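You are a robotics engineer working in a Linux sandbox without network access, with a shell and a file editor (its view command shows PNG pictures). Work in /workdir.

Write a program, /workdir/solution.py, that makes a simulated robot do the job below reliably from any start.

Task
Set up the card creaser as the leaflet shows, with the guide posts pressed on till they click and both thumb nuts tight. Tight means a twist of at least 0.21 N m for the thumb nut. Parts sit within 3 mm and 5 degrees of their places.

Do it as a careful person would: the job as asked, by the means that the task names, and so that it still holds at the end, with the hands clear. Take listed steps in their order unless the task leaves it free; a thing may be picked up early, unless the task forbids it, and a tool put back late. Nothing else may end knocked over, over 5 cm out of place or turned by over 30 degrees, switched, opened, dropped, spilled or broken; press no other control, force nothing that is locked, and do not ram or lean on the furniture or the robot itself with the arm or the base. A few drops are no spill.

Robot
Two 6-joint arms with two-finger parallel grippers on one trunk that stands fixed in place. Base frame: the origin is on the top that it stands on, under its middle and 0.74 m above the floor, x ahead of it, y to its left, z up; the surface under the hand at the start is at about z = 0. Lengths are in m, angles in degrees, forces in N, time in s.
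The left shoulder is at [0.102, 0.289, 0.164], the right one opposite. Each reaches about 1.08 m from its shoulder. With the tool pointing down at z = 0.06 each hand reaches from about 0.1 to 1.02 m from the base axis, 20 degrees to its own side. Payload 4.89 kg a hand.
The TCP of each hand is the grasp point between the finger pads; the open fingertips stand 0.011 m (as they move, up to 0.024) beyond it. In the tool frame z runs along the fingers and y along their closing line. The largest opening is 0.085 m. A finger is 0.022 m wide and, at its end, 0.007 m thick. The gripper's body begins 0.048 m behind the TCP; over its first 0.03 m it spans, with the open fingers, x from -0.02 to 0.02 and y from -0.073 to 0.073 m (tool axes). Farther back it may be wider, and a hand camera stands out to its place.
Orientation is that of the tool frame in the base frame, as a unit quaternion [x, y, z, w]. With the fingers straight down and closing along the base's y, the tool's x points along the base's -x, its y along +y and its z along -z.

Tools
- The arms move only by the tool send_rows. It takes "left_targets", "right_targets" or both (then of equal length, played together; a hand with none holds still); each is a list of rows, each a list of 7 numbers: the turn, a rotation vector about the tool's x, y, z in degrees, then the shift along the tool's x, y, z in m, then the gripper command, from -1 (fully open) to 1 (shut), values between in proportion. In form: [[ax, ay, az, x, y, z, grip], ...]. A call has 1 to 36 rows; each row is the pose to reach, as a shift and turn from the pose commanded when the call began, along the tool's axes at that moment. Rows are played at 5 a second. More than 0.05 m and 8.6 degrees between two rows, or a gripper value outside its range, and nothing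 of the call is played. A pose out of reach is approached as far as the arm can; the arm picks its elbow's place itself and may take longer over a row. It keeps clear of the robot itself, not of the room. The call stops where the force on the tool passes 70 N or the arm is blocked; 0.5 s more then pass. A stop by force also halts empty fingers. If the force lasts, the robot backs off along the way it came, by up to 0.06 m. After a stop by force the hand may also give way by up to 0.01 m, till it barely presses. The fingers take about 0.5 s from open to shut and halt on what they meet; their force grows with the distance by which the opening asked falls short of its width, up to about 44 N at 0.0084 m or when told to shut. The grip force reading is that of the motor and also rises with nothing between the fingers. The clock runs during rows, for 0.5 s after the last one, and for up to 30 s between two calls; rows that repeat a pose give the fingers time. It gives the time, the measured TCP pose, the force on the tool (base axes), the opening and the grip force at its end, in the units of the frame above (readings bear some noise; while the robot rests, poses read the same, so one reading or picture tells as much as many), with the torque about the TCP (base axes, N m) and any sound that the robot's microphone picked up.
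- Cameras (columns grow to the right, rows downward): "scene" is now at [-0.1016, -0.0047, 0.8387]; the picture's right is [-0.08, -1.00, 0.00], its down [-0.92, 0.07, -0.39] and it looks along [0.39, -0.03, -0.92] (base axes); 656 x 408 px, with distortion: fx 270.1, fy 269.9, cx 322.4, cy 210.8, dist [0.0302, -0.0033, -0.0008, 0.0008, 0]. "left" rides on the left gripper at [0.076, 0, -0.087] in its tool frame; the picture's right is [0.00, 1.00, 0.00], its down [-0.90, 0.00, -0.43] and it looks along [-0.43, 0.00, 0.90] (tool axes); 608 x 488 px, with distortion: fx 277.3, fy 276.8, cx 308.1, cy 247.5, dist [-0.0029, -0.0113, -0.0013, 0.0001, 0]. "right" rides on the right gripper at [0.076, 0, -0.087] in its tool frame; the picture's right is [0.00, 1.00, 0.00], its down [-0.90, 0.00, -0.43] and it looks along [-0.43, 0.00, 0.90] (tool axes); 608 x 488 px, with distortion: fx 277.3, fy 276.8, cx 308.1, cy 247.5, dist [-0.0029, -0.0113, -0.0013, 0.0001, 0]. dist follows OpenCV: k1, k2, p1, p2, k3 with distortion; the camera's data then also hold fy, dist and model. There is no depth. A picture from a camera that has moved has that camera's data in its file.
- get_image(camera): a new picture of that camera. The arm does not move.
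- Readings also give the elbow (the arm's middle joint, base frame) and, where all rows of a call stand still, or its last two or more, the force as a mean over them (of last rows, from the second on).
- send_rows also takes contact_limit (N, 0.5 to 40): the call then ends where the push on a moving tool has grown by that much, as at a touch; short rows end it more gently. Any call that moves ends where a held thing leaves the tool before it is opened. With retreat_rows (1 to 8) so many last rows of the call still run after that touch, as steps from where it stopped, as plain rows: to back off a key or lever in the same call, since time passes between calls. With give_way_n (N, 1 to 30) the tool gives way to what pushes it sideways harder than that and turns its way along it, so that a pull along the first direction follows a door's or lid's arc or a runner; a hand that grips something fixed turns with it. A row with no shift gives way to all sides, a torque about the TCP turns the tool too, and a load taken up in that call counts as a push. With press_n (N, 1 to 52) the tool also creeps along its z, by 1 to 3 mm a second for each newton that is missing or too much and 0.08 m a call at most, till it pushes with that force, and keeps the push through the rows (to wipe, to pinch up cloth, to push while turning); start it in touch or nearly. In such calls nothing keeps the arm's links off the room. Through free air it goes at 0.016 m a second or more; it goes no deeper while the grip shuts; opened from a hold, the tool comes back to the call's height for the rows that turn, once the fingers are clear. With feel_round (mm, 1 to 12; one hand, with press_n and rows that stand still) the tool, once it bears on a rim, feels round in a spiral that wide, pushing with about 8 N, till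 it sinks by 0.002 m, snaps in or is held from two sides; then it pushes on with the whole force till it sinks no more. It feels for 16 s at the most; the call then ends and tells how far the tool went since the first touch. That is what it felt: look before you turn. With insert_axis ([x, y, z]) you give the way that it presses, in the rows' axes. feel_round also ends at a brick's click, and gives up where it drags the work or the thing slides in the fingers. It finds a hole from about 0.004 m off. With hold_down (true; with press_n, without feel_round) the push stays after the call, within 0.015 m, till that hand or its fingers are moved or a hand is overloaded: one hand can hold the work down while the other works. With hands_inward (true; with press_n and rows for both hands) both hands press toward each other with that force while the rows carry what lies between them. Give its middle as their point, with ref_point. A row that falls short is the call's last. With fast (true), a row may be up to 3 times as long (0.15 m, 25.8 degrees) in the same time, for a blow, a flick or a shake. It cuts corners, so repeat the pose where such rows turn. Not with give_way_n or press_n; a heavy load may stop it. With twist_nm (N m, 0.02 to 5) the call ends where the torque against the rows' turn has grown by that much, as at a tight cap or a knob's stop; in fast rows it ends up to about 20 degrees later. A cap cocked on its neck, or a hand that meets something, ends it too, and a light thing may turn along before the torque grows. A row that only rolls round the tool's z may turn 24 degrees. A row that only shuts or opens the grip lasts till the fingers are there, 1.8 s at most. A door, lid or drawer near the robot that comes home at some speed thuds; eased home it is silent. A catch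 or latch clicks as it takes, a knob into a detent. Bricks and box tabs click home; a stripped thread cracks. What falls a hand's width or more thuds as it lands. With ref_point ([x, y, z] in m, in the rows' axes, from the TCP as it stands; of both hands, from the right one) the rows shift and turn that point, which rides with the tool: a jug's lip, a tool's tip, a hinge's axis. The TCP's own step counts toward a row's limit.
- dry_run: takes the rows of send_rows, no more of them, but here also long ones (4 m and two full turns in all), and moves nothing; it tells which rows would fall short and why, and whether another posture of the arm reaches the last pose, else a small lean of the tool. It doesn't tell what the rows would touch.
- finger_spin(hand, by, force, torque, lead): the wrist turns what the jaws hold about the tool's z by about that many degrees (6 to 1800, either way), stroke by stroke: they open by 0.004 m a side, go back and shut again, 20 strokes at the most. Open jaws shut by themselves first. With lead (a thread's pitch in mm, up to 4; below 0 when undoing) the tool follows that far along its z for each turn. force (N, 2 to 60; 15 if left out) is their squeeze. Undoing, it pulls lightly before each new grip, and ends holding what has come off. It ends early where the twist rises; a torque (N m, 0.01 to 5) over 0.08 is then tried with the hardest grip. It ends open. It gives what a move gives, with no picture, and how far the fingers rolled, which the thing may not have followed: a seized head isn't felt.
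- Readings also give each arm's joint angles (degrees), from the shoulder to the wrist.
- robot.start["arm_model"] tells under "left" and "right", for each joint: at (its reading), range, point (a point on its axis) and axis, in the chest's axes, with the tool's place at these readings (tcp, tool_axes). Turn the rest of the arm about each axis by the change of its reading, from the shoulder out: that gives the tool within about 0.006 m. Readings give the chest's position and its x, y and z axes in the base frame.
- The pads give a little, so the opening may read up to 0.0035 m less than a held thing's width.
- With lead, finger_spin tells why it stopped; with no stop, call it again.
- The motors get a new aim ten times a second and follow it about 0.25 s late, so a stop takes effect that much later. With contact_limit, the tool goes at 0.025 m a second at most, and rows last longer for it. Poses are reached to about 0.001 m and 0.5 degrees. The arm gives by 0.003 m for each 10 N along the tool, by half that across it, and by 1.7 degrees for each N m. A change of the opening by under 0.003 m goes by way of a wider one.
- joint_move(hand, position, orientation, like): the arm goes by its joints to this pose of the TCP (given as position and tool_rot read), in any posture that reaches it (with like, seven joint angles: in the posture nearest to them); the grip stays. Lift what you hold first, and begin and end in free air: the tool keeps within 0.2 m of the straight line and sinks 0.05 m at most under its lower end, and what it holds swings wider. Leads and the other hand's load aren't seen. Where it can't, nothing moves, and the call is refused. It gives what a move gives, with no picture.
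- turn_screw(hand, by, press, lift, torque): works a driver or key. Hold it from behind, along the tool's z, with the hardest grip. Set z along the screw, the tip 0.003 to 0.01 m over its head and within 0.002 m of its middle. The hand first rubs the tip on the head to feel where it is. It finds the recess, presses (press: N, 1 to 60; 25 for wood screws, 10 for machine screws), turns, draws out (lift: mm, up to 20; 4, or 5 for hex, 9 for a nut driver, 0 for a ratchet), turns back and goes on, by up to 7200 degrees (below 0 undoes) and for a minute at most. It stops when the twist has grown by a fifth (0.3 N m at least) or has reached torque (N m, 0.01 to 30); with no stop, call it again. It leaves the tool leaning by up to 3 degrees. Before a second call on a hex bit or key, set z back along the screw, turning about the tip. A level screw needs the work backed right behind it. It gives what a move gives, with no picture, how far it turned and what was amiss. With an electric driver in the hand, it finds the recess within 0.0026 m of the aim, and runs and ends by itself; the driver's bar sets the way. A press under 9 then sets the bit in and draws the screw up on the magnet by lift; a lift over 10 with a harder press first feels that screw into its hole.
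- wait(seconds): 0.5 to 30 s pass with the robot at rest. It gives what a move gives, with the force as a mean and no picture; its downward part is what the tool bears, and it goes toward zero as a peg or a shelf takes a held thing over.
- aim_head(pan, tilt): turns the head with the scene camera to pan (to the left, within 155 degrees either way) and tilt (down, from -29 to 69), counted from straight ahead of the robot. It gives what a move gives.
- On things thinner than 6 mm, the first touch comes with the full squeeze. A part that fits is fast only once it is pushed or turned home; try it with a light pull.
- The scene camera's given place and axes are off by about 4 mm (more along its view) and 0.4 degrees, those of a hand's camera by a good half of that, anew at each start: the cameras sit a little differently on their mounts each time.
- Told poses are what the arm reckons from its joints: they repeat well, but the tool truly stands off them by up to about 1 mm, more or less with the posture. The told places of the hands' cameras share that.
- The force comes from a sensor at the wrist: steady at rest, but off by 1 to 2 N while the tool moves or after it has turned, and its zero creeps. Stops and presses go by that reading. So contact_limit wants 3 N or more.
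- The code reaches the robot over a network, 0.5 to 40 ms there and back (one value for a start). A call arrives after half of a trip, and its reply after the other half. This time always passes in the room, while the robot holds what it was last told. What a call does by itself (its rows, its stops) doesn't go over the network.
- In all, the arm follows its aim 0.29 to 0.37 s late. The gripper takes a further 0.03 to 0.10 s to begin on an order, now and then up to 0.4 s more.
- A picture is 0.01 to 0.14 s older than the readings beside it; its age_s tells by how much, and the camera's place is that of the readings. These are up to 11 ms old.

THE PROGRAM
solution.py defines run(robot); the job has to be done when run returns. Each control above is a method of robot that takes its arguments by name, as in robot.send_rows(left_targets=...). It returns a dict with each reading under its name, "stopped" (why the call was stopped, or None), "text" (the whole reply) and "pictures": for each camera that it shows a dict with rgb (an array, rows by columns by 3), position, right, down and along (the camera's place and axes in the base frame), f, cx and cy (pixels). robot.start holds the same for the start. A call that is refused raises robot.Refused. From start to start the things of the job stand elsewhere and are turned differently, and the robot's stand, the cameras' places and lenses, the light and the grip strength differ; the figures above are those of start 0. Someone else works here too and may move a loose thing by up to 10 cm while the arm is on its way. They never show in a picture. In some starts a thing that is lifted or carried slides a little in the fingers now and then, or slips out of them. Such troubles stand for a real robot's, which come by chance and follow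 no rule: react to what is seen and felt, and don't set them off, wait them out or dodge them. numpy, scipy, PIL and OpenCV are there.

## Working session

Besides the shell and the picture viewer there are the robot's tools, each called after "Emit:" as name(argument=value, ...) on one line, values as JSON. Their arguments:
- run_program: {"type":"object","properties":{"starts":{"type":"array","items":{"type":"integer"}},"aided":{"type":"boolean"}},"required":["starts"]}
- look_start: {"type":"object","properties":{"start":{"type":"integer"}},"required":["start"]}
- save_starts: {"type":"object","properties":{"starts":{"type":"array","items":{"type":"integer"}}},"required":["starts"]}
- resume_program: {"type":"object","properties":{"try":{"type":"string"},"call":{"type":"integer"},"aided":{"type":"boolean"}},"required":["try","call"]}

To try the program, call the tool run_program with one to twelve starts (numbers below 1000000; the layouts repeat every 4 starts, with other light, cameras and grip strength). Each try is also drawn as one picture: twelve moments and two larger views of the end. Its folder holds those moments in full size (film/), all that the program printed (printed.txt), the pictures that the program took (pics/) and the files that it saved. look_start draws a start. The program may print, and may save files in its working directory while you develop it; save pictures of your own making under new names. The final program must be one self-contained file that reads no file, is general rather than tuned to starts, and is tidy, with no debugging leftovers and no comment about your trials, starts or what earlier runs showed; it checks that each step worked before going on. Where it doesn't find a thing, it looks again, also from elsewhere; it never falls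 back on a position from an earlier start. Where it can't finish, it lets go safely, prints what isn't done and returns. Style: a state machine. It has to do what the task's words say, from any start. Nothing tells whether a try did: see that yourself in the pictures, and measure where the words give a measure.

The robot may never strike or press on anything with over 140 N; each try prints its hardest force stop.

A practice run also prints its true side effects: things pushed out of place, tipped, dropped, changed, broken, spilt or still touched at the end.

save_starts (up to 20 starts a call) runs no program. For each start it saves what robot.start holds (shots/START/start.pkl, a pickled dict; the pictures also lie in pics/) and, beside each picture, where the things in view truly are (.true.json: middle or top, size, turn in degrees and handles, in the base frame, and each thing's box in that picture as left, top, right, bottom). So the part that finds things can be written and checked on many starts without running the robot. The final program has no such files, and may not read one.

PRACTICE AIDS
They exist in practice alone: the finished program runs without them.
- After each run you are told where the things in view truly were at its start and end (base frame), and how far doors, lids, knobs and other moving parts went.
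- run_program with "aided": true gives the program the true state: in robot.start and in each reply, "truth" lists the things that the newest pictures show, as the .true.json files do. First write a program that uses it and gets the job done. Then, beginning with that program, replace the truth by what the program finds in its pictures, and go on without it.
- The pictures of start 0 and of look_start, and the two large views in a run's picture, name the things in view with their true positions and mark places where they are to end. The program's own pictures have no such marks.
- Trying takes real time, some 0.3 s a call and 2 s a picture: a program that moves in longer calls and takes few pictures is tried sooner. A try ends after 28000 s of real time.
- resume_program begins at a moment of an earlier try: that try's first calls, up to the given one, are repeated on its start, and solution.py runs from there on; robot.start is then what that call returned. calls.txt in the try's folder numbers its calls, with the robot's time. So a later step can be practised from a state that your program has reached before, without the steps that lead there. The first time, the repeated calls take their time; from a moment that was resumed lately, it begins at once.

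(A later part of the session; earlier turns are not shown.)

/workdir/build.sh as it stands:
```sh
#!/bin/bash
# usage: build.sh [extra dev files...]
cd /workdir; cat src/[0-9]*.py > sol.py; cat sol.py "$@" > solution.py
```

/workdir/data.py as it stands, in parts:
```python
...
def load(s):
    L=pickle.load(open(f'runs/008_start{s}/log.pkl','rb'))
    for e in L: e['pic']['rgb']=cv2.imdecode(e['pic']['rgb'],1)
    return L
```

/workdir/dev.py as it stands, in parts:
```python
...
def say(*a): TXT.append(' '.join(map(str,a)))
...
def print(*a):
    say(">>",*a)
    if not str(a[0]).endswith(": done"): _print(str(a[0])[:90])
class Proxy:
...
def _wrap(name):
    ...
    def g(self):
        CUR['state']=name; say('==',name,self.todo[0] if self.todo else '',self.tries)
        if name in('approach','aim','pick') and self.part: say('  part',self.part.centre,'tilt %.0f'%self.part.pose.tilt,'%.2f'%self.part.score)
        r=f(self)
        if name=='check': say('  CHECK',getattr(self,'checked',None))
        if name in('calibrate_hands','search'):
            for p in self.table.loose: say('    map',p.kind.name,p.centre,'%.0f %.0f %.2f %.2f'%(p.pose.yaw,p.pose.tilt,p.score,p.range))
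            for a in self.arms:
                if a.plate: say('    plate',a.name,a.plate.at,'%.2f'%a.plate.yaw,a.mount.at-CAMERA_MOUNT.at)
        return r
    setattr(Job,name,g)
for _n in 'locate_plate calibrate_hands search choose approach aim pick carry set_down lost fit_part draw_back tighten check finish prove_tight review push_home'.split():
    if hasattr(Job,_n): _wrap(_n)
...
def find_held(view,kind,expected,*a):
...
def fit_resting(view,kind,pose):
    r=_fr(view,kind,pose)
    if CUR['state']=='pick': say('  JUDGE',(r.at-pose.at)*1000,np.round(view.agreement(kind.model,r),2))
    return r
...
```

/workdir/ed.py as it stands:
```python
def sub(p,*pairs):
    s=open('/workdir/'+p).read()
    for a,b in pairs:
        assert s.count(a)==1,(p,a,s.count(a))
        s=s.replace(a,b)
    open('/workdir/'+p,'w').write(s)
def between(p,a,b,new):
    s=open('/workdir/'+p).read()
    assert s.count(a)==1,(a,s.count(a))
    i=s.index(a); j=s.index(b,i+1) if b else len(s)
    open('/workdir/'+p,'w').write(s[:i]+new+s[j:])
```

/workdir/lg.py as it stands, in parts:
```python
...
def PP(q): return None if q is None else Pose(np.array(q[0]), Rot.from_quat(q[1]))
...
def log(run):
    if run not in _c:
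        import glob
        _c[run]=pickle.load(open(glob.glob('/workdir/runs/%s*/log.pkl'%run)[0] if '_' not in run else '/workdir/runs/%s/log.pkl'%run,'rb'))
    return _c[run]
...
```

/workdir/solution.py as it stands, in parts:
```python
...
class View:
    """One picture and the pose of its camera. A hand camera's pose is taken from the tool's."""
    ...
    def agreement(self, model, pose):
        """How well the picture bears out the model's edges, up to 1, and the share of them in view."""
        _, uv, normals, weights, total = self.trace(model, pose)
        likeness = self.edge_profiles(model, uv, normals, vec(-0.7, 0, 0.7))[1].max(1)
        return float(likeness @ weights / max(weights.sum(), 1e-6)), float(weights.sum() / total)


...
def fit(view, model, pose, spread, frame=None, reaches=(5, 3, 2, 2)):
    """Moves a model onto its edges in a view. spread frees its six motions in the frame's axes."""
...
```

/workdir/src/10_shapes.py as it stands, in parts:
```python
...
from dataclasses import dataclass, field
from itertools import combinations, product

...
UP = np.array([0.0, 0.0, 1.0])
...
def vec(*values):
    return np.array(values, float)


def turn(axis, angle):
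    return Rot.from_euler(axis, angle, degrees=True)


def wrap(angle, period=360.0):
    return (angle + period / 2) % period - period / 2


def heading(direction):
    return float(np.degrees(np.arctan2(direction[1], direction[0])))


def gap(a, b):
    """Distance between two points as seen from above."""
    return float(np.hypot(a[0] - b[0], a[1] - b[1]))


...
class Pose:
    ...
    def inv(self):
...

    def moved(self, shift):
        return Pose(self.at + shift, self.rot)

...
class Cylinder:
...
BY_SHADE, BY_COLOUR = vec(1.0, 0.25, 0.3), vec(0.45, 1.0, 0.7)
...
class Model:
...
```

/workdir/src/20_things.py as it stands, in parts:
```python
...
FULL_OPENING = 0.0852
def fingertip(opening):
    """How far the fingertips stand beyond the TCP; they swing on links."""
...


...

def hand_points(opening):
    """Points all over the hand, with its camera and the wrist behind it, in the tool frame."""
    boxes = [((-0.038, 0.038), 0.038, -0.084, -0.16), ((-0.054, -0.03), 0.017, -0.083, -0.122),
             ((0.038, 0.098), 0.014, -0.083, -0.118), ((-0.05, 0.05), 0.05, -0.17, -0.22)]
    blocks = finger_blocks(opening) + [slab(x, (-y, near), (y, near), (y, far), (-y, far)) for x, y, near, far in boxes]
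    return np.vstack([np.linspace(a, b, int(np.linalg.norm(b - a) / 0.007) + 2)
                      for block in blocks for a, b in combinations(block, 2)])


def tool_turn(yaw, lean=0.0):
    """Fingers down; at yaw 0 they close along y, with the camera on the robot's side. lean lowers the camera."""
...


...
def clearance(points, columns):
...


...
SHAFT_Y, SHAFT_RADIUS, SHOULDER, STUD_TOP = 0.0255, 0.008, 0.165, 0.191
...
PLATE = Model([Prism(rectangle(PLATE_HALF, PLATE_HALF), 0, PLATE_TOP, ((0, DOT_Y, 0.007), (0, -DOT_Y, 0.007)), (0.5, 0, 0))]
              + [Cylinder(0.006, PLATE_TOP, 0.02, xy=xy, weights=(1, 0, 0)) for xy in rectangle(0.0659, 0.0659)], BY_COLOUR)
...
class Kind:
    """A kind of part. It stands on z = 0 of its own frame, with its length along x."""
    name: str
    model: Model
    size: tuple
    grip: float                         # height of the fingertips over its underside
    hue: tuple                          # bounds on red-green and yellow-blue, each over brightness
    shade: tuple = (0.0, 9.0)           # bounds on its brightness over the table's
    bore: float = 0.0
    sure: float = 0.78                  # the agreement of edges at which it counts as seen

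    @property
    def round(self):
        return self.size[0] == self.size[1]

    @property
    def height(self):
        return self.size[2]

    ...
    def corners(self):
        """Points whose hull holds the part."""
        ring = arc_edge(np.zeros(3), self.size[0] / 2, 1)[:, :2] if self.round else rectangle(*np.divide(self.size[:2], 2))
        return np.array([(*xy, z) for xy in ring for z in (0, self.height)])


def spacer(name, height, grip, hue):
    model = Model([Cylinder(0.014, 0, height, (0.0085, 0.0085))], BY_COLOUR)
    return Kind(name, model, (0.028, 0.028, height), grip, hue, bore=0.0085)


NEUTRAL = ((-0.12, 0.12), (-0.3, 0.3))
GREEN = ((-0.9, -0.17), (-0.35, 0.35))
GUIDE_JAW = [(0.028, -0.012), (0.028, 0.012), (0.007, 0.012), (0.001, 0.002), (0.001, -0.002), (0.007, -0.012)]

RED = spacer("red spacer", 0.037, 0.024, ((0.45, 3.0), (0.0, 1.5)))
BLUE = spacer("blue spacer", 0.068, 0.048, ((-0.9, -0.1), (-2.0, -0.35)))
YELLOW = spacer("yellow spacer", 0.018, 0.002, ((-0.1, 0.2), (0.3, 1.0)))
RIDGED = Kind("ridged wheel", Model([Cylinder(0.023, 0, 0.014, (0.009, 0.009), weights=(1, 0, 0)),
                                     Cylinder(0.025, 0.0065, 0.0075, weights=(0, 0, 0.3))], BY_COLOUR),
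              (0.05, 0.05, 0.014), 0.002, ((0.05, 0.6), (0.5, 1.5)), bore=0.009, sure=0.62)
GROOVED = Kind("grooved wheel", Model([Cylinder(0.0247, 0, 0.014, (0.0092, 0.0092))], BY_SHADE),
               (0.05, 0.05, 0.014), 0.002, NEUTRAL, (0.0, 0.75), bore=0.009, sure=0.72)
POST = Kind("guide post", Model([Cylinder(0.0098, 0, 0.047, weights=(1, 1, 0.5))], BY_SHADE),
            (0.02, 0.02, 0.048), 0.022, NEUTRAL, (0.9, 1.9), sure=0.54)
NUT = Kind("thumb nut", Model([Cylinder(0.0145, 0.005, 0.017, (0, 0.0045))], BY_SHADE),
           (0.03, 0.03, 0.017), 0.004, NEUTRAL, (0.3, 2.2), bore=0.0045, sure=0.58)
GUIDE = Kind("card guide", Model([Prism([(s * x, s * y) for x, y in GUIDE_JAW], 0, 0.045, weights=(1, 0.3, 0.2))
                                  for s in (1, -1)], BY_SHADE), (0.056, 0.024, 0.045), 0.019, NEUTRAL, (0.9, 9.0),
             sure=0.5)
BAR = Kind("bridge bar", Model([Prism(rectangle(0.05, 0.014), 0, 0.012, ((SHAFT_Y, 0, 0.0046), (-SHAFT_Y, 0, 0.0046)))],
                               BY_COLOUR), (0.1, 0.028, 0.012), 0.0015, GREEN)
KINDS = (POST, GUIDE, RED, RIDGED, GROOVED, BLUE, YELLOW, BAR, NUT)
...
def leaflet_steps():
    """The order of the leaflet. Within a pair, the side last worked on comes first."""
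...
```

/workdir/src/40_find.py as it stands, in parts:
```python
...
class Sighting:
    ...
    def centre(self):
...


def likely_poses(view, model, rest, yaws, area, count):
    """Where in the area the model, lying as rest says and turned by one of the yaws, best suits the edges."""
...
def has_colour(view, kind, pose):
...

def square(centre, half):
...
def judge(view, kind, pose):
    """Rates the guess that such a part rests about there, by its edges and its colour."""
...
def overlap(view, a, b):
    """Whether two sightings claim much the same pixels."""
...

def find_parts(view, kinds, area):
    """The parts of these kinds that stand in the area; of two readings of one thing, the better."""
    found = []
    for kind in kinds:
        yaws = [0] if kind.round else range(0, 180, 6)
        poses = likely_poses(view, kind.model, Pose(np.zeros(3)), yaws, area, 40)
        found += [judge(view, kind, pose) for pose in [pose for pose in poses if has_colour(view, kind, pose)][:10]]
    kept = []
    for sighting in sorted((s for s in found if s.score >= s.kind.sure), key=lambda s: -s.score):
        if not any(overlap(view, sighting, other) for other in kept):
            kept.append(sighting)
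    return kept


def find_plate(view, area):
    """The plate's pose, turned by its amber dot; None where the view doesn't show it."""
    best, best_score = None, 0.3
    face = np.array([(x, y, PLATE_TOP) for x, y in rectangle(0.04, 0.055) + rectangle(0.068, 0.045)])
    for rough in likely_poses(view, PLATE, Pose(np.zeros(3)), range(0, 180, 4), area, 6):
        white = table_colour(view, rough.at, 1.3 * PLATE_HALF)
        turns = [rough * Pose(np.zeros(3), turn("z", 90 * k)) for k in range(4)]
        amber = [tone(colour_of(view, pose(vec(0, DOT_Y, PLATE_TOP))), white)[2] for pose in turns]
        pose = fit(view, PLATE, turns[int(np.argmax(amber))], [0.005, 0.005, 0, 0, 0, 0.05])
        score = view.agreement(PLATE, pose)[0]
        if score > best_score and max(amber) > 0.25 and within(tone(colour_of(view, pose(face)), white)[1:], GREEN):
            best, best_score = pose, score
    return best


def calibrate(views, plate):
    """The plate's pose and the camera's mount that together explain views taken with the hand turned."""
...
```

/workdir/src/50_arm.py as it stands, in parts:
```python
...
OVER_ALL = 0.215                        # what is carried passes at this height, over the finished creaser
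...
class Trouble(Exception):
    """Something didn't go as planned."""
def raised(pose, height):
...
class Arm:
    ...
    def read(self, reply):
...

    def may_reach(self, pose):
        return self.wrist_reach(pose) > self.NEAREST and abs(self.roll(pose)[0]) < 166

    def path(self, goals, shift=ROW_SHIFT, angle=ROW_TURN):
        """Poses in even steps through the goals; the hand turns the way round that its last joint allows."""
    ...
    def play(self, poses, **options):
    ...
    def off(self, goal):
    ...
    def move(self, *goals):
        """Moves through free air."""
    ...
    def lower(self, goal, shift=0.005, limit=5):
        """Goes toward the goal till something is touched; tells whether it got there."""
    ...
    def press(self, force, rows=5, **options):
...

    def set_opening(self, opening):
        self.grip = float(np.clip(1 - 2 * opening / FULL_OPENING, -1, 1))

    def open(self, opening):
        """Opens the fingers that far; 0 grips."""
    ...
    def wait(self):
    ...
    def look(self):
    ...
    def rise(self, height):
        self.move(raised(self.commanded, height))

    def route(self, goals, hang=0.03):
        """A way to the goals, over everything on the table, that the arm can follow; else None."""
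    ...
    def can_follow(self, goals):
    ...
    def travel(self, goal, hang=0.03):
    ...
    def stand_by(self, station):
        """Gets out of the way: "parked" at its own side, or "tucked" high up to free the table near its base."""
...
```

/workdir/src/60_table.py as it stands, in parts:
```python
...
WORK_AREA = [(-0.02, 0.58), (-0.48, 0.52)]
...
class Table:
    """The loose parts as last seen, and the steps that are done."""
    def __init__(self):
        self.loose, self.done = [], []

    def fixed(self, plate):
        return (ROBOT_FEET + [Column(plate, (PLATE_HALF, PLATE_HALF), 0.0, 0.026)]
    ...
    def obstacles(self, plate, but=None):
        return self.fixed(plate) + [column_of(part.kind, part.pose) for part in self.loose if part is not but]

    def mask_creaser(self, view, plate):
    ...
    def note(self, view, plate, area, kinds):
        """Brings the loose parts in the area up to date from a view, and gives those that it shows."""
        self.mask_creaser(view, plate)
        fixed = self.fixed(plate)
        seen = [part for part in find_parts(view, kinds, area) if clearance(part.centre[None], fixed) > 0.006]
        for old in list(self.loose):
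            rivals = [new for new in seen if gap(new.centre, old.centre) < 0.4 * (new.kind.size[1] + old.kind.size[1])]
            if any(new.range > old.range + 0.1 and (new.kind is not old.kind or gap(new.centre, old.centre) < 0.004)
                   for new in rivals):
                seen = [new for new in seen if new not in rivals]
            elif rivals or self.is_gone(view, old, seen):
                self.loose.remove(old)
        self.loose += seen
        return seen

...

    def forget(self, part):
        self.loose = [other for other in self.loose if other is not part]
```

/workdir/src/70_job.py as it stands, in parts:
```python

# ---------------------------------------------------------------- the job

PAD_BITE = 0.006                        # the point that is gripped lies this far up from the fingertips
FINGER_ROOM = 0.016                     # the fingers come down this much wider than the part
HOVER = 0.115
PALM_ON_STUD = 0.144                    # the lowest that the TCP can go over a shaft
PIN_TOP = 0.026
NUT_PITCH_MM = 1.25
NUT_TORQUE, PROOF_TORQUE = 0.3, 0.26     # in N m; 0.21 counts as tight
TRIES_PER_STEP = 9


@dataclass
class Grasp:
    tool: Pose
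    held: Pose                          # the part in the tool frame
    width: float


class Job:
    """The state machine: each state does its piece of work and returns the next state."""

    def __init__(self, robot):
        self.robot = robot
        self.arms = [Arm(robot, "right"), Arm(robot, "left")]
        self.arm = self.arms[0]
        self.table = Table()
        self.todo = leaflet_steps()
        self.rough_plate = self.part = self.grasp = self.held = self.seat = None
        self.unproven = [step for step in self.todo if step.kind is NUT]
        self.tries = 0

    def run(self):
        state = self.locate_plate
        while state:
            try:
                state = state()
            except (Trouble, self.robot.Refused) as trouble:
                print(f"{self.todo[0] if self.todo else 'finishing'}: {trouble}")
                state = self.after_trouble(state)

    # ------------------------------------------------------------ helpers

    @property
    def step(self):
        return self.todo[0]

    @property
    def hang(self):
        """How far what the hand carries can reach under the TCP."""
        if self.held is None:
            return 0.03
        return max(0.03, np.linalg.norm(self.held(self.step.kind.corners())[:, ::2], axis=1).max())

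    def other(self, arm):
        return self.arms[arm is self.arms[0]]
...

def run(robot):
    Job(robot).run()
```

View /workdir/v/a.png

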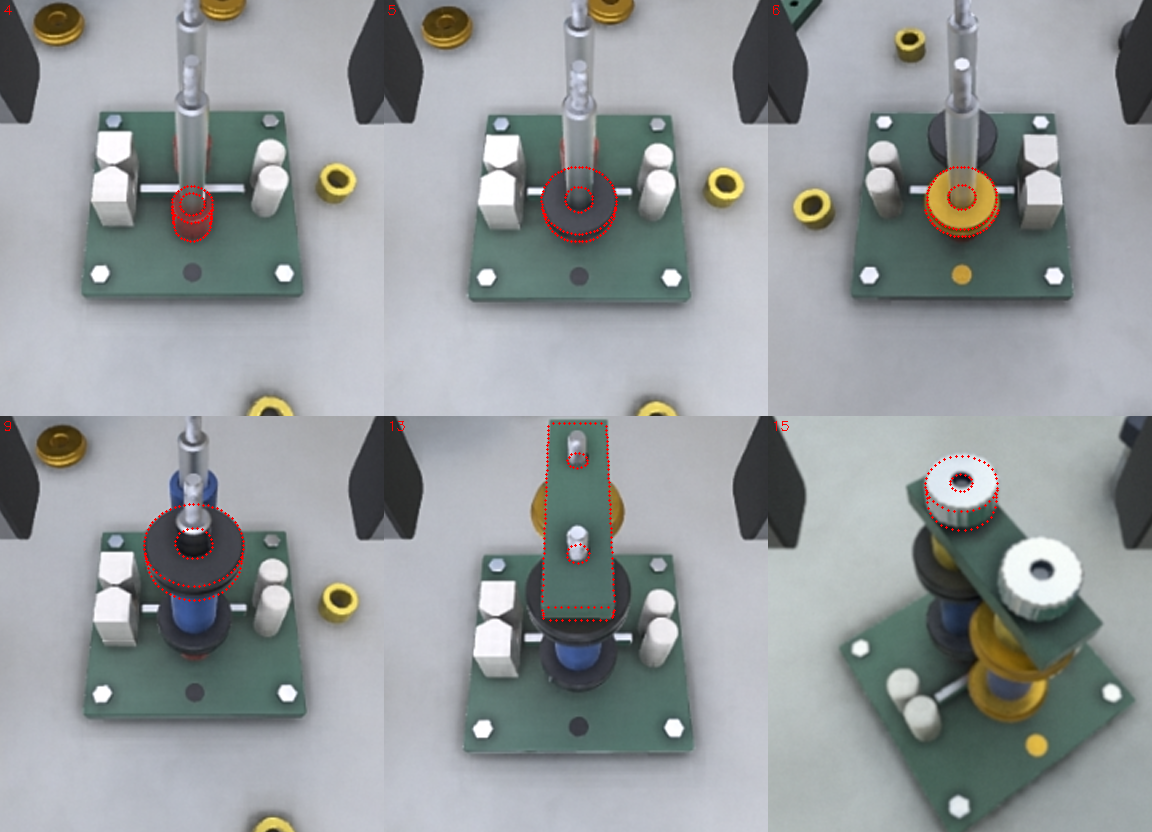

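```bash
cd /workdir && cp -r src src_v1 && python3 - <<'EOF'
from ed import *
sub('src/20_things.py',
("    sure: float = 0.78                  # the agreement of edges at which it counts as seen\n",
 "    sure: float = 0.78                  # the agreement of edges at which it counts as seen\n"
 "    underside: Model = None             # what shows on top when it stands on its head; None if both ends are alike\n"),
('''        return np.array([(*xy, z) for xy in ring for z in (0, self.height)])
''','''        return np.array([(*xy, z) for xy in ring for z in (0, self.height)])

    def resting(self, rot):
        """The pose in which it rests on the table, turned by rot, with its middle over the origin."""
        return Pose(vec(*-rot.apply(self.middle)[:2], -rot.apply(self.corners())[:, 2].min()), rot)

    def postures(self, fallen):
        """How it may rest, each with the yaws that look different."""
        found = [(Rot.identity(), [0] if self.round else range(0, 180, 6))]
        if fallen:
            found += [(turn(axis, 90), range(0, 360 if self.underside else 180, 8)) for axis in ("y" if self.round else "yx")]
        return [(self.resting(rot), yaws) for rot, yaws in found]

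    def flipped(self, pose):
        return pose * Pose(UP * self.height, turn("x", 180))


def rings(radius, *places):
    return Model([Cylinder(radius, 0, 0, xy=xy, weights=(1, 0, 0)) for xy in places], BY_SHADE)
'''),
("NEUTRAL, (0.9, 1.9), sure=0.54)","NEUTRAL, (0.9, 1.9), sure=0.54, underside=rings(0.004, (0, 0)))"),
("bore=0.0045, sure=0.58)","bore=0.0045, sure=0.58, underside=rings(0.009, (0, 0)))"),
("             sure=0.5)","             sure=0.5, underside=rings(0.004, (0.016, 0), (-0.016, 0)))"))
sub('src/10_shapes.py',
("((-0.05, 0.05), 0.05, -0.17, -0.22)]","((-0.05, 0.05), 0.05, -0.17, -0.32)]") ) if False else None
sub('src/20_things.py',("((-0.05, 0.05), 0.05, -0.17, -0.22)]","((-0.05, 0.05), 0.05, -0.17, -0.32)]"))
between('src/40_find.py','def find_parts(','def find_plate(','''def right_way_up(view, part):
    """The sighting, turned on its head if what belongs underneath shows on top."""
    kind, flipped = part.kind, part.kind.flipped(part.pose)
    if kind.underside and part.pose.tilt < 10 and view.agreement(kind.underside, flipped)[0] > 0.5:
        return Sighting(kind, flipped, part.score, part.range)
    return part


def find_parts(view, kinds, area, fallen=(), strictness=1.0):
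    """The parts of these kinds in the area; the fallen kinds may lie any way. Of two readings of a thing, the better."""
    found = []
    for kind in kinds:
        for rest, yaws in kind.postures(kind in fallen):
            poses = [pose for pose in likely_poses(view, kind.model, rest, yaws, area, 40) if has_colour(view, kind, pose)]
            found += [judge(view, kind, pose) for pose in poses[:10]]
    kept = []
    for sighting in sorted((s for s in found if s.score >= strictness * s.kind.sure), key=lambda s: -s.score):
        if not any(overlap(view, sighting, other) for other in kept):
            kept.append(sighting)
    return [right_way_up(view, part) if part.kind in fallen else part for part in kept]


def is_seated(view, kind, seat):
    pose = fit(view, kind.model, seat, [0.0004, 0.0004, 0.002, 0, 0, 0 if kind.round else 0.03], reaches=(2, 2))
    score, share = view.agreement(kind.model, pose)
    enough = 0.12 if kind is GROOVED else 0.35      # the black wheel stands out little from the plate
    return score > enough and share > 0.7 and np.linalg.norm(pose.at - seat.at) < 0.004


''')
sub('src/60_table.py',
('''        self.loose, self.done = [], []
''','''        self.loose, self.done = [], []
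        self.fallen = set()             # kinds of which a part may have fallen over
'''),
("find_parts(view, kinds, area) if","find_parts(view, kinds, area, self.fallen) if"),
('''    def forget(self, part):
        self.loose = [other for other in self.loose if other is not part]
''','''    def forget(self, part):
        self.loose = [other for other in self.loose if gap(other.centre, part.centre) > 0.012]

    def remember(self, part):
        self.forget(part)
        self.loose.append(part)

    def free_spots(self, plate, near, arms):
        """Spots of the table that have room round them and that both arms reach, best first."""
        obstacles = self.obstacles(plate)
        spots = [vec(x, y, 0) for x, y in product(np.arange(0.12, 0.43, 0.03), np.arange(-0.2, 0.3, 0.03))
                 if min(gap((x, y), arm.base) for arm in arms) > 0.3]
        return sorted(spots, key=lambda spot: 0.1 * gap(spot, near) - min(clearance(spot[None], obstacles), 0.08))
'''),
("for part in self.loose if part is not but]","for part in self.loose\n                                    if but is None or gap(part.centre, but.centre) > 0.012]"))
open('src/65_grasp.py','w').write('''

# ---------------------------------------------------------------- grasps

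PAD_BITE = 0.006                        # the point that is gripped lies this far up from the fingertips
FINGER_ROOM = 0.016                     # the fingers come down this much wider than the part
LETTING_GO = 0.008                      # and open this much wider to leave it
RIGHTING = (45, -45)                    # a part taken at one of these leans and put down at the other is turned by 90


@dataclass
class Grasp:
    tool: Pose
    held: Pose                          # the part in the tool frame
    width: float
    lean: float


def swing_of(held):
    """The lean of the tool at which the held part is upright."""
    up = held.rot.apply(UP)
    return wrap(np.degrees(np.arctan2(up[0], up[2])) + 180)


def grasps_of(part, leans):
    """Grasps that close across the part's upright axis, as deep as the table allows."""
    kind, pose = part.kind, part.pose
    lying, on_head = 45 < pose.tilt < 135, pose.tilt >= 135
    facing = heading(pose.rot.apply(UP)) if lying else pose.yaw
    spins = kind.round and not lying
    level = kind.height - kind.grip - PAD_BITE if on_head else kind.grip + PAD_BITE
    bite = pose(UP * level)
    depth_below = min(bite[2], level if lying else kind.size[1] / 2 if on_head else 1.0)
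    for yaw, lean in product(range(-180, 180, 15) if spins else (facing, facing + 180), leans):
        rot = tool_turn(yaw, lean)
        width = kind.size[1] if kind.round else np.ptp(pose(kind.corners()) @ rot.apply([0, 1, 0]))
        sine, cosine = abs(np.sin(np.radians(lean))), np.cos(np.radians(lean))
        depth = min(PAD_BITE, (depth_below - 0.0015 - 0.011 * sine) / cosine)
        tool = Pose(bite - rot.apply(UP * (fingertip(width) - depth)), rot)
        square_on = pose if lying or not (spins or yaw != facing) else Pose(pose.at, turn("z", yaw - pose.yaw) * pose.rot)
        grasp = Grasp(tool, tool.inv() * square_on, width, lean)
        if lean not in RIGHTING or abs(swing_of(grasp.held)) < pose.tilt:
            yield grasp


def hover_over(tool):
    return raised(tool, max(0.115, tool.at[2] + 0.05))
''')
open('src/70_job.py','w').write('''

# ---------------------------------------------------------------- the job

PALM_ON_STUD = 0.144                    # the lowest that the TCP can go over a shaft
PIN_TOP = 0.026
CLEAR = OVER_ALL + 0.03                 # the height at which an empty hand passes over everything
NUT_PITCH_MM = 1.25
NUT_TORQUE, PROOF_TORQUE = 0.3, 0.26    # in N m; 0.21 counts as tight
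TRIES_PER_STEP = 14


class Job:
    """The state machine: each state does its piece of work and returns the next state."""

    def __init__(self, robot):
        self.robot = robot
        self.arms = [Arm(robot, "right"), Arm(robot, "left")]
        self.arm = self.arms[0]
        self.table = Table()
        self.todo = leaflet_steps()
        self.unproven = [step for step in self.todo if step.kind is NUT]
        self.rough_plate = self.part = self.grasp = self.held = self.seat = None
        self.tries = 0

    def run(self):
        state = self.locate_plate
        while state:
            try:
                state = state()
            except (Trouble, self.robot.Refused) as trouble:
                print(f"{self.todo[0] if self.todo else 'finishing'}: {trouble}")
                state = self.after_trouble(state)

    # ------------------------------------------------------------ helpers

    @property
    def step(self):
        return self.todo[0]

    @property
    def hang(self):
        """How far what the hand carries can reach under the TCP."""
        return max(0.03, np.linalg.norm(self.held(self.step.kind.corners())[:, ::2], axis=1).max())

    def again(self, state):
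        """Counts a try at the present step, and gives up after too many."""
        self.tries += 1
        return state if self.tries <= TRIES_PER_STEP else self.give_up

    def other(self, arm):
        return self.arms[arm is self.arms[0]]

    def take_over(self, arm, idle_station="parked"):
        """Makes this arm the working one, with the other out of its way."""
        idle = self.other(arm)
        if idle.station is None and arm.station != "tucked":
            idle.stand_by("parked")
        if idle.station != idle_station or arm.station == "tucked":
            self.park_both()
            idle.stand_by(idle_station)
        self.arm, arm.station = arm, None

    def park_both(self):
        for arm in sorted(self.arms, key=lambda arm: arm.station == "tucked"):
            arm.stand_by("parked")

    def observe(self, view, area):
        kinds = [kind for kind in KINDS if any(step.kind is kind for step in self.todo)]
        return self.table.note(view, self.arm.plate, area, kinds)

    def known(self):
        return [part for part in self.table.loose if part.kind is self.step.kind]

    def look_toward(self, spot, bearings):
        """Looks at a spot of the table from high up, along the first bearing that the arm can take."""
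        self.arm.set_opening(FULL_OPENING)
        for bearing in bearings:
            stand = Pose(vec(*spot[:2], 0.25) + turn("z", bearing).apply([0.05, 0, 0]), tool_turn(bearing))
            way = self.arm.route([stand])
            if way:
                self.arm.move(*way)
                self.observe(self.arm.look(), square(spot, 0.22))
                return

    def rank_grasps(self, arm, part, leans):
        """The grasps that leave room round the hand, best first."""
        obstacles = self.table.obstacles(arm.plate, but=part)
        over_it = arm is self.arm and gap(arm.pose.at, part.centre) < 0.03
        ranked = []
        for grasp in grasps_of(part, leans):
            if not arm.may_reach(grasp.tool):
                continue
            points = grasp.tool(hand_points(grasp.width + FINGER_ROOM))
            room = clearance(points, obstacles)
            roll, yaw = arm.roll(grasp.tool)
            toward_leaflet = max(0, points[points[:, 2] < 0.28, 0].max() - 0.48)
            turning = 0.2 * min(abs(yaw - arm.yaw), 30) if over_it else 0.02 * abs(yaw - self.fitting_yaw(self.step, arm))
            if room > 0.003 and toward_leaflet < 0.09:
                ranked.append((-1000 * min(room, 0.02) + 0.5 * abs(grasp.lean) + 0.1 * max(0, abs(roll) - 120)
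                               + 60 * toward_leaflet + turning, grasp))
        return best_first(ranked)

    @staticmethod
    def fitting_yaw(step, arm):
        """The hand works across the shafts, with its camera on the outer side of the one that it fits to."""
        return arm.plate.yaw - 90 * (np.sign(step.seat.at[1]) or arm.side)

    def holds(self):
        return abs(self.arm.opening - self.grasp.width + 0.0008) < 0.003

    def see_held(self):
        """Measures the part in the fingers again; tells whether it is still there."""
        view = self.arm.look()
        if self.holds():
            self.held = find_held(view, self.step.kind, self.held) or self.held
        return self.holds()

    def sits_well(self):
        """Whether the part is held straight enough to be fitted; a nut has to turn about the tool's axis."""
        swing, aside = abs(swing_of(self.held)), abs(self.held(self.step.kind.middle)[0])
        return swing < 2.5 and aside < 0.0012 if self.step.kind is NUT else swing < 8 and aside < 0.006

    def tool_at(self, level):
        """The tool's pose that puts the held part straight over its seat, with its underside at that level."""
        return self.seat.moved(UP * (level - self.seat.at[2])) * self.held.inv()

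    def release_level(self):
        """How low the hand can take the part; on a shaft the palm meets the stud, and the part slides the rest."""
        level = self.seat.at[2]
        return level if self.step.kind in (POST, GUIDE) else level + max(0.0, PALM_ON_STUD - self.tool_at(level).at[2])

    def seats(self):
        """The turns in which the held part may go to its seat, best first."""
        arm, kind = self.arm, self.step.kind
        outer = self.fitting_yaw(self.step, arm)
        swings = np.arange(-15, 15.1, 1.5) if kind is POST else [0]
        seats = [Pose(arm.plate(self.step.seat.at), turn("z", outer + half + swing)) for half in (0, 180) for swing in swings]
        if kind is not POST:
            return seats
        hand = hand_points(self.grasp.width + LETTING_GO)
        columns = [column for column in self.table.fixed(arm.plate) if column.top > PIN_TOP]
        rooms = [clearance((seat * self.held.inv())(hand), columns) for seat in seats]
        return best_first((-room + 2e-6 * abs(wrap(seat.yaw - outer)), seat) for room, seat in zip(rooms, seats) if room > 0.001)

    def let_go(self):
        self.held = None
        self.arm.open(self.grasp.width + LETTING_GO)

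    # ------------------------------------------------------------ states: getting to know the table

    def locate_plate(self):
        self.rough_plate = find_plate(View(self.robot.start["pictures"]["scene"]), WORK_AREA)
        for pan, tilt in ((0, 67), (25, 55), (-25, 55)):
            if not self.rough_plate:
                self.park_both()
                self.robot.aim_head(pan=pan, tilt=tilt)
                self.rough_plate = find_plate(View(self.robot.get_image(camera="scene")["pictures"]["scene"]), WORK_AREA)
        if self.rough_plate:
            return self.calibrate_hands
        print("the base plate is nowhere to be seen")
        return self.give_up

    def calibrate_hands(self):
        """Each hand looks at the plate from four sides, which also shows the parts round it."""
        arm = next((arm for arm in self.arms[::-1] if arm.plate is None), None)
        if arm is None:
            return self.choose
        self.take_over(arm)
        views = []
        for yaw in (-90, 0, 90, 180):
            arm.travel(self.rough_plate * Pose(UP * 0.235, tool_turn(-arm.side * yaw)), hang=0.02)
            views.append(arm.look())
        found = [plate for plate in (find_plate(view, square(self.rough_plate.at, 0.04)) for view in views) if plate]
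        if not found:
            raise Trouble(f"the {arm.name} camera doesn't show the base plate")
        plate, mount = calibrate(views, Pose(np.mean([plate.at for plate in found], axis=0), found[0].rot))
        if min(view.agreement(PLATE, plate)[0] for view in views) < 0.55:
            self.rough_plate = found[0]
            raise Trouble(f"the {arm.name} camera's views of the base plate don't agree")
        arm.plate, arm.mount, self.rough_plate = plate, mount, plate
        for view in views:
            self.observe(view, WORK_AREA)
        self.look_toward(plate.at + vec(0.03, 0.2 * arm.side, 0), [arm.side * bearing for bearing in (90, 45, 0)])
        return self.calibrate_hands

    def search_near(self):
        """Looks for the part round the place where it was last."""
        last, yaw = self.part.centre, self.arm.yaw
        self.table.forget(self.part)
        for swing in (0, 120, -120):
            self.look_toward(last, [yaw + swing, yaw + 1.5 * swing + 30])
            if any(gap(part.centre, last) < 0.15 for part in self.known()):
                return self.choose
        return self.search_table if self.step.kind in self.table.fallen else self.choose

    def search_table(self):
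        """Looks all over the table, till it shows a part of the kind that wasn't known."""
        count, middle = len(self.known()), self.arm.plate.at
        side = np.sign(self.step.seat.at[1]) or self.arm.side
        spots = [vec(x, y, 0) for x, y in product((0.38, 0.13), (-0.28, -0.08, 0.16, 0.34))]
        for spot in sorted(spots, key=lambda spot: (side * spot[1] < 0, -spot[0], abs(spot[1]))):
            near = min(self.arms, key=lambda arm: gap(arm.base, spot))
            crossing = gap(near.base, spot) < 0.25
            self.take_over(self.other(near) if crossing else near, "tucked" if crossing else "parked")
            self.look_toward(spot + 0.25 * (middle - spot), heading(spot - middle) + vec(0, 45, -45, 90, -90, 180))
            if len(self.known()) > count:
                break
        if self.known():
            return self.choose
        if self.step.kind not in self.table.fallen:
            self.table.fallen.add(self.step.kind)
            return self.search_table
        print(f"no {self.step.kind.name} is to be seen")
        return self.give_up

    # ------------------------------------------------------------ states: fetching a part

    def choose(self):
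        if not self.todo:
            return self.prove_tight
        if not self.known():
            return self.again(self.search_table)
        side = np.sign(self.step.seat.at[1])
        self.part = max(self.known(), key=lambda part: side * part.centre[1] + 4 * min(part.score - part.kind.sure, 0.12))
        return self.again(self.approach)

    def approach(self):
        """Brings a hand over the part: the near one, else the far one, with the fingers leaning if need be."""
        near = min(self.arms, key=lambda arm: gap(arm.base, self.part.centre))
        far, leaning = self.other(near), (15, -15, 30, -30)
        options = [(near, RIGHTING), (far, RIGHTING)] if self.part.pose.tilt > 45 else []
        for arm, leans in options + [(near, (0,)), (far, (0,)), (far, leaning), (near, leaning)]:
            for self.grasp in self.rank_grasps(arm, self.part, leans)[:16]:
                self.take_over(arm, "parked" if arm is near else "tucked")
                way = arm.route([hover_over(self.grasp.tool), self.grasp.tool])
                if way:
                    arm.set_opening(self.grasp.width + FINGER_ROOM)
                    arm.move(*way[:-1])
                    return self.aim
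        self.table.forget(self.part)
        raise Trouble("no hand can get at it")

    def aim(self):
        """Looks at the part from close over it, since it may have been moved."""
        kind, last = self.part.kind, self.part.centre
        view = self.arm.look()
        seen = [part for part in self.observe(view, square(last, 0.13)) if part.kind is kind and gap(part.centre, last) < 0.01]
        seen = seen or find_parts(view, [kind], square(last, 0.008), self.table.fallen, strictness=0.4)
        if not seen:
            return self.search_near
        self.part = seen[0]
        self.table.remember(self.part)
        for grasp in self.rank_grasps(self.arm, self.part, [self.grasp.lean])[:1]:
            shift, swing = self.arm.off(hover_over(grasp.tool))
            if shift < 0.015 and swing < 10 and self.arm.can_follow([hover_over(grasp.tool), grasp.tool]):
                self.grasp = grasp
                return self.pick
        return self.again(self.approach)

    def pick(self):
        """Comes down round the part, and closes if it is still there."""
        arm, kind = self.arm, self.step.kind
        arm.set_opening(self.grasp.width + FINGER_ROOM)
        arm.move(hover_over(self.grasp.tool))
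        arrived = arm.lower(self.grasp.tool)
        view = arm.look()
        self.table.mask_creaser(view, arm.plate)
        pose = fit_resting(view, kind, self.part.pose)
        shift = pose(kind.middle) - self.part.centre
        if not arrived or view.agreement(kind.model, pose)[0] < 0.6 * kind.sure or np.linalg.norm(shift) > 0.004:
            return self.search_near
        tool = self.grasp.tool.moved(shift)
        if np.linalg.norm(shift) > 0.0006:
            arm.lower(tool)
        arm.open(0)
        if not self.holds():
            print(f"{self.step}: the fingers didn't close on it")
            arm.open(self.grasp.width + FINGER_ROOM)
            return self.search_near
        offset = arm.pose.inv()((tool * self.grasp.held).at) - self.grasp.held.at
        self.held = self.grasp.held.moved(offset * [1, 0, 1])
        self.table.forget(self.part)
        return self.carry

    def carry(self):
        """Takes the part over its seat and measures how it sits in the fingers there."""
        if not self.sits_well():
            return self.set_down
        for self.seat in self.seats()[:8]:
            way = self.arm.route([self.tool_at(OVER_ALL), self.tool_at(self.release_level())], self.hang)
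            if way:
                self.arm.move(*way[:-1])
                if not self.see_held():
                    return self.lost
                return self.fit_part if self.sits_well() else self.set_down
        return self.set_down

    def placings(self):
        """Poses of the tool that rest the held part on a free spot: upright if the hand can lean so far, else lying."""
        arm, kind = self.arm, self.step.kind
        swing = swing_of(self.held)
        lean = swing if abs(swing) < 55 else swing - 90 * np.sign(swing)
        obstacles, hand = self.table.obstacles(arm.plate), hand_points(self.grasp.width + LETTING_GO)
        for spot in self.table.free_spots(arm.plate, arm.pose.at, self.arms)[:12]:
            near = min(self.arms, key=lambda each: gap(each.base, spot))
            for turned in (0, 45, -45, 90, -90, 135, -135, 180):
                part = Sighting(kind, kind.resting(tool_turn(arm.yaw + turned, lean) * self.held.rot).moved(spot), 1.0, 0.3)
                tool = part.pose * self.held.inv()
                points = np.vstack([tool(hand), part.pose(kind.corners())])
                if (clearance(points, obstacles) > 0.01 and points[points[:, 2] < 0.28, 0].max() < 0.5
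                        and self.rank_grasps(near, part, (0,) if lean == swing else RIGHTING)):
                    yield tool, part

    def set_down(self):
        """Puts the held part down, to take it afresh."""
        for tool, part in self.placings():
            way = self.arm.route([tool.moved(UP * 0.02), tool], self.hang)
            if way:
                self.arm.move(*way[:-1])
                if not self.holds():
                    return self.lost
                self.arm.lower(tool.moved(-UP * 0.004), 0.003, 4)
                self.let_go()
                self.table.remember(part)
                return self.choose
        print(f"{self.step}: there is no free spot to put it down")
        return self.give_up

    def lost(self):
        """The part has left the fingers: it may have slid into its seat, or it lies somewhere, any way up."""
        print(f"{self.step}: it slipped out of the fingers")
        kind = self.step.kind
        self.held = None
        self.table.fallen.add(kind)
        if kind not in (POST, NUT) and gap(self.arm.pose.at, self.arm.plate(self.step.seat.at)) < 0.01:
            return self.check
        return self.search_near

    # ------------------------------------------------------------ states: fitting a part

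    def fit_part(self):
        """Lowers the part onto its pins, shaft or stud, and feels for the way in where it catches."""
        arm, kind = self.arm, self.step.kind
        entry = PIN_TOP if kind in (POST, GUIDE) else STUD_TOP if kind in (BAR, NUT) else SHOULDER
        goal = STUD_TOP - 0.004 if kind is NUT else self.release_level()
        bottom = self.tool_at(goal if goal > self.seat.at[2] and kind is not NUT else goal - 0.003)

        def short_by():
            return (arm.pose * self.held).at[2] - goal

        def stuck():
            return self.holds() and ("snap" not in arm.heard if kind is POST else short_by() > 0.002)

        arm.heard = ""
        arm.move(self.tool_at(OVER_ALL))
        if arm.lower(self.tool_at(entry + 0.006)):
            arm.lower(bottom, 0.004 if entry == SHOULDER else 0.002, 4)
        if (arm.pose * self.held).at[2] > max(entry, STUD_TOP * (entry == SHOULDER)) + 0.01:
            return self.draw_back if self.holds() else self.lost
        if stuck() and entry != SHOULDER:
            arm.press({POST: 16, NUT: 6}.get(kind, 10), 7)
        for width in (3,) if entry == PIN_TOP else (3, 5):
            if stuck() and short_by() > 0.002:
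                arm.press({POST: 20, NUT: 8}.get(kind, 10), 3, feel_round=width)
            if stuck() and entry == SHOULDER:
                arm.lower(arm.commanded.moved(UP * (bottom.at[2] - arm.commanded.at[2])), limit=6)
        for force in (22, 35):
            if stuck() and kind is POST and short_by() < 0.004:
                arm.press(force, 6)
        if not self.holds():
            return self.lost
        if stuck():
            return self.draw_back
        if kind is NUT:
            return self.tighten
        self.let_go()
        return self.check

    def draw_back(self):
        print(f"{self.step}: it didn't go on, trying again")
        self.arm.rise(self.tool_at(OVER_ALL).at[2])
        return self.again(self.carry if self.tries % 2 else self.set_down)

    def tighten(self):
        self.arm.press(6, 3)
        self.held = None
        if not self.arm.screw_on(NUT_PITCH_MM, NUT_TORQUE):
            print(f"{self.step}: it didn't come tight")
        return self.check

    def check(self):
        """Looks at the part from beside the creaser, from up to three places: it has to be in its seat."""
        arm = self.arm
        arm.rise(CLEAR)
        arm.set_opening(FULL_OPENING)
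        seat, start = arm.plate * self.step.seat, arm.commanded
        for aside in (vec(0.05, 0, 0), vec(0.07, 0.05, 0), vec(0.03, -0.05, 0)):
            way = arm.route([start * Pose(aside)])
            if way:
                arm.move(*way)
            if is_seated(arm.look(), self.step.kind, seat):
                print(f"{self.step}: done")
                self.table.done.append(self.todo.pop(0))
                self.part, self.tries = None, 0
                return self.choose
        print(f"{self.step}: it isn't in its seat")
        self.table.fallen.add(self.step.kind)
        return self.again(self.search_near)

    def prove_tight(self):
        """With both nuts on, takes hold of each again and measures the twist that it stands."""
        if not self.unproven:
            return self.finish
        arm, step, width = self.arm, self.unproven[-1], NUT.size[0]
        at = arm.plate(step.seat.at) + UP * (NUT.grip + fingertip(width))
        for yaw in self.fitting_yaw(step, arm) + vec(0, 180):
            tool = Pose(at, tool_turn(yaw))
            way = arm.route([raised(tool, CLEAR), tool, Pose(at, tool_turn(yaw - 20))])
            if way:
                arm.set_opening(width + 0.01)
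                arm.move(*way[:-2])
                arm.lower(tool)
                if arm.stands_twist(width, PROOF_TORQUE):
                    print(f"{step}: it stands a twist of {PROOF_TORQUE} N m")
                    self.unproven.pop()
                else:
                    arm.screw_on(NUT_PITCH_MM, NUT_TORQUE)
                arm.open(width + 0.01)
                arm.rise(CLEAR)
                break
        return self.again(self.prove_tight) if self.unproven else self.finish

    # ------------------------------------------------------------ states: ending

    def after_trouble(self, failed):
        if failed in (self.give_up, self.finish):
            return self.finish if failed == self.give_up else None
        if self.held is not None:
            return self.again(self.set_down if self.holds() else self.lost)
        if failed in (self.check, self.tighten):
            return self.again(self.check)
        return self.again(self.choose if all(arm.plate for arm in self.arms) else self.calibrate_hands)

    def give_up(self):
        """Puts back what the hand still holds, where it was taken from."""
        if self.held is not None and self.holds():
            self.arm.travel(hover_over(self.grasp.tool), self.hang)
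            self.arm.lower(self.grasp.tool)
            self.let_go()
        return self.finish

    def finish(self):
        left = [str(step) for step in self.todo] or [f"tightening the {step}" for step in self.unproven]
        print("not done: " + ", ".join(left) if left else "the card creaser is set up")
        self.park_both()
        return None


def run(robot):
    Job(robot).run()
''')
sub('src/10_shapes.py',('''@dataclass
class Pose:''','''def best_first(costed):
    return [item for _, item in sorted(costed, key=lambda entry: entry[0])]


@dataclass
class Pose:'''),("from itertools import","from functools import lru_cache\nfrom itertools import"))
sub('src/20_things.py',("def hand_points(opening):","@lru_cache(maxsize=32)\ndef hand_points(opening):"))
sub('src/50_arm.py',
('''    def may_reach(''','''    @property
    def yaw(self):
        return self.roll(self.pose)[1]

    def may_reach('''),
('''    def set_opening(''','''    def screw_on(self, pitch_mm, torque):
        """Turns what is between the fingers clockwise, stroke by stroke; tells whether it came to the torque."""
        for _ in range(4):
            stopped = self.read(self.robot.finger_spin(hand=self.name, by=1200, force=15, torque=torque, lead=pitch_mm))["stopped"]
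            self.commanded = self.pose
            self.set_opening(self.opening)
            if stopped:
                return "torque asked for" in stopped
        return False

    def stands_twist(self, width, torque):
        """Grips a thing of that width and turns it slowly clockwise; tells whether it held against the torque."""
        unloaded = self.wait()[self.name + "_ft_torque"][2]
        taken_up = self.open(0)[self.name + "_ft_torque"][2] - unloaded
        if abs(self.opening - width) > 0.003:
            return False
        turned = Pose(self.commanded.at, turn("z", -20) * self.commanded.rot)
        stopped = self.play(self.path([turned], angle=1), twist_nm=max(torque - taken_up, 0.03))["stopped"]
        return "torque grew" in (stopped or "")

    def set_opening('''))
sub('dev.py',("if name in('calibrate_hands','search'):","if name in('calibrate_hands','search_table'):"),
("        if name=='check': say('  CHECK',getattr(self,'checked',None))\n",""),
("calibrate_hands search choose","calibrate_hands search_near search_table give_up choose"),
("""if not str(a[0]).endswith(": done"):""","""if not str(a[0]).endswith((": done","N m")):"""),
("def run(robot):\n","""_is=is_seated
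def is_seated(view,kind,seat):
    r=_is(view,kind,seat); say('  CHECK',r,np.round(view.agreement(kind.model,seat),2)); return r
def run(robot):
"""))
EOF
./build.sh dev.py; cat > fake.py <<'EOF'
# offline smoke test: planner only, with the truth of a logged run
from lg import *
import solution as S, pickle, time
class R: start=pickle.load(open('shots/4/start.pkl','rb')); Refused=ValueError
L=log('014_start20'); j=S.Job(R())
for e in L[:12]:
    a=j.arms[e['cam']=='left']
    if e['plate']: a.plate=S.Pose(PP(e['plate']).at,PP(e['plate']).rot)
K={k.name:k for k in S.KINDS}
for t in L[10]['truth']+L[0]['truth']:
    if t['name'] in K: j.table.remember(S.Sighting(K[t['name']],S.Pose(vec(*t['centre'][:2],0),turn('z',t['yaw'])),0.9,0.3))
for rot in (turn('y',90),turn('x',90),turn('x',180)):
  for k in (S.POST,S.BLUE,S.GUIDE,S.NUT):
    j.todo=[s for s in S.leaflet_steps() if s.kind is k]; j.arm=a=j.arms[0]
    part=S.Sighting(k,k.resting(turn('z',30)*rot).moved(vec(0.36,-0.05,0)),1,0.3)
    j.table.loose=[p for p in j.table.loose if gap(p.centre,part.centre)>0.13]
    t=time.time(); G=j.rank_grasps(a,part,S.RIGHTING) or j.rank_grasps(a,part,(0,)); j.grasp=g=G[0]; j.held=g.held
    tool,p=next(j.placings())
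    low=lambda T:T(S.hand_points(g.width))[:,2].min()
    print(k.name,round(part.pose.tilt),len(G),'lean',g.lean,'swing %.0f w %.3f low %.4f'%(S.swing_of(g.held),g.width,low(g.tool)),'->',p.centre,'tilt %.0f low %.4f'%(p.pose.tilt,low(tool)),round(time.time()-t,1))
j.todo=S.leaflet_steps()
while j.todo and j.known():
    j.tries=0; j.choose(); a=min(j.arms,key=lambda a:gap(a.base,j.part.centre)); G=j.rank_grasps(a,j.part,(0,))
    if not G: a=j.other(a); G=j.rank_grasps(a,j.part,(0,))
    j.arm=a; j.grasp=G[0]; j.held=G[0].held; seats=j.seats(); j.seat=seats[0]
    print(j.step,a.name,G[0].tool.at,[round(s.yaw,1) for s in seats[:3]],round(a.roll(j.tool_at(0.2))[1]),round(j.release_level(),4),j.sits_well())
    j.table.forget(j.part); j.table.done.append(j.todo.pop(0))
EOF
python3 fake.py
```

```text
guide post 90 1 lean 0 swing 90 w 0.020 low 0.0040 -> [ 0.42 -0.11  0.01] tilt 90 low 0.0040 0.1
blue spacer 90 1 lean 0 swing 90 w 0.028 low 0.0080 -> [ 0.42  -0.11   0.014] tilt 90 low 0.0080 0.0
card guide 90 1 lean 0 swing 90 w 0.024 low 0.0220 -> [ 0.42  -0.11   0.028] tilt 90 low 0.0220 0.1
thumb nut 90 1 lean 0 swing 90 w 0.030 low 0.0090 -> [ 0.42  -0.11   0.015] tilt 90 low 0.0090 0.1
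guide post 90 2 lean 45 swing -45 w 0.020 low 0.0015 -> [ 0.42  -0.11   0.024] tilt 0 low 0.0195 0.0
blue spacer 90 2 lean -45 swing 45 w 0.028 low 0.0020 -> [ 0.42  -0.11   0.034] tilt 0 low 0.0420 0.0
card guide 90 2 lean 45 swing -45 w 0.056 low 0.0015 -> [ 0.42   -0.11    0.0225] tilt 0 low 0.0145 0.0
thumb nut 90 2 lean -45 swing 45 w 0.030 low 0.0065 -> [ 0.42   -0.11    0.0085] tilt 0 low 0.0015 0.0
guide post 180 25 lean 45 swing -135 w 0.020 low 0.0195 -> [ 0.42 -0.11  0.01] tilt 90 low 0.0015 0.1
blue spacer 180 25 lean -45 swing 135 w 0.028 low 0.0420 -> [ 0.42   -0.11    0.0139] tilt 90 low 0.0019 0.1
card guide 180 1 lean 45 swing -135 w 0.024 low 0.0145 -> [ 0.42  -0.11   0.028] tilt 90 low 0.0175 0.0
thumb nut 180 13 lean -45 swing 135 w 0.030 low 0.0015 -> [ 0.42   -0.11    0.0149] tilt 90 low 0.0064 0.1
guide post on the black side right [ 0.343  -0.232   0.0454] [79.5, -100.5, 78.0] 79 0.014 True
guide post on the amber side right [0.199  0.246  0.0454] [-79.5, 100.5, -78.0] -80 0.014 True
card guide left [0.44   0.124  0.0423] [-90.1, 89.9] -90 0.014 True
red spacer on the amber side left [0.313  0.21   0.0471] [-90.1, 89.9] -90 0.0969 True
red spacer on the black side right [ 0.084  -0.046   0.0471] [90.0, -90.0] 90 0.0969 True
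grooved wheel on the black side right [ 0.216  -0.203   0.0226] [90.0, -90.0] 90 0.1214 True
ridged wheel on the amber side right [0.276  0.272  0.0226] [-90.0, 90.0] -90 0.1214 True
blue spacer on the amber side left [0.338  0.328  0.0711] [-90.1, 89.9] -90 0.0729 True
blue spacer on the black side right [ 0.301  -0.308   0.0711] [90.0, -90.0] 90 0.0729 True
grooved wheel on the black side right [ 0.068  -0.119   0.0226] [90.0, -90.0] 90 0.133 True
ridged wheel on the amber side right [0.114  0.239  0.0226] [-90.0, 90.0] -90 0.133 True
```

```bash
cd /workdir && python3 - <<'EOF'
from ed import *
sub('src/50_arm.py',
("        self.move(raised(self.commanded, height))\n","        if self.commanded.at[2] < height - 0.005:\n            self.move(raised(self.commanded, height))\n"))
between('src/50_arm.py','    def screw_on(','    def stands_twist(','''    def spin(self, by, pitch_mm, **options):
        """Turns what is between the fingers, stroke by stroke, along its thread; tells why that stopped early."""
        reply = self.read(self.robot.finger_spin(hand=self.name, by=by, lead=float(np.sign(by)) * pitch_mm, **options))
        self.commanded = self.pose
        self.set_opening(self.opening)
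        return reply["stopped"] or ""

''')
sub('src/70_job.py',
('''        self.table.forget(self.part)
        for swing in (0, 120, -120):''','''        self.table.forget(self.part)
        self.arm.rise(CLEAR)
        for swing in (0, 120, -120):'''),
('''                self.let_go()
                self.table.remember(part)
''','''                self.let_go()
                self.table.remember(part)
                self.arm.move(hover_over(self.arm.commanded))
'''),
('''            return self.check
        return self.search_near
''','''            return self.check
        self.part = Sighting(kind, Pose((self.part.centre + self.arm.pose.at) / 2), 0.0)
        return self.search_near
'''),
("                    arm.screw_on(NUT_PITCH_MM, NUT_TORQUE)\n","                    arm.spin(720, NUT_PITCH_MM, torque=NUT_TORQUE)\n"))
between('src/70_job.py','    def tighten(','    def check(','''    def tighten(self):
        """Screws the nut down till the twist rises; one that binds high up, or doesn't take, comes off again."""
        arm = self.arm
        arm.press(6, 3)
        held, self.held, top = self.held, None, arm.pose.at[2]
        for _ in range(5):
            stopped = arm.spin(900, NUT_PITCH_MM, torque=NUT_TORQUE)
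            if stopped or top - arm.pose.at[2] > NUT_RUN + 0.003:
                break
        if "torque asked for" in stopped and top - arm.pose.at[2] > NUT_RUN - 0.003:
            return self.check
        for _ in range(5):
            if arm.pose.at[2] < top + 0.001 and "come off" in arm.spin(-900, NUT_PITCH_MM, torque=2 * NUT_TORQUE):
                break
        arm.open(0)
        self.held = held
        return self.draw_back if self.holds() else self.lost

''')
sub('src/70_job.py',("NUT_PITCH_MM = 1.25\n","NUT_PITCH_MM, NUT_RUN = 1.25, 0.008\n"))
EOF
./build.sh dev.py; python3 -c "import solution"; grep -h -A6 "== tighten" runs/015_start2[3468]/log.txt | grep "press_n\|torque asked" | awk '{for(i=1;i<=NF;i++) if($i=="yaw") print $(i-1)}' | tr -d '],' | paste - - | awk '{printf "%.4f ", $1-$2}'
```

```text
0.0077 0.0082 0.0076 0.0070 0.0078 0.0080 0.0084 0.0075 
```

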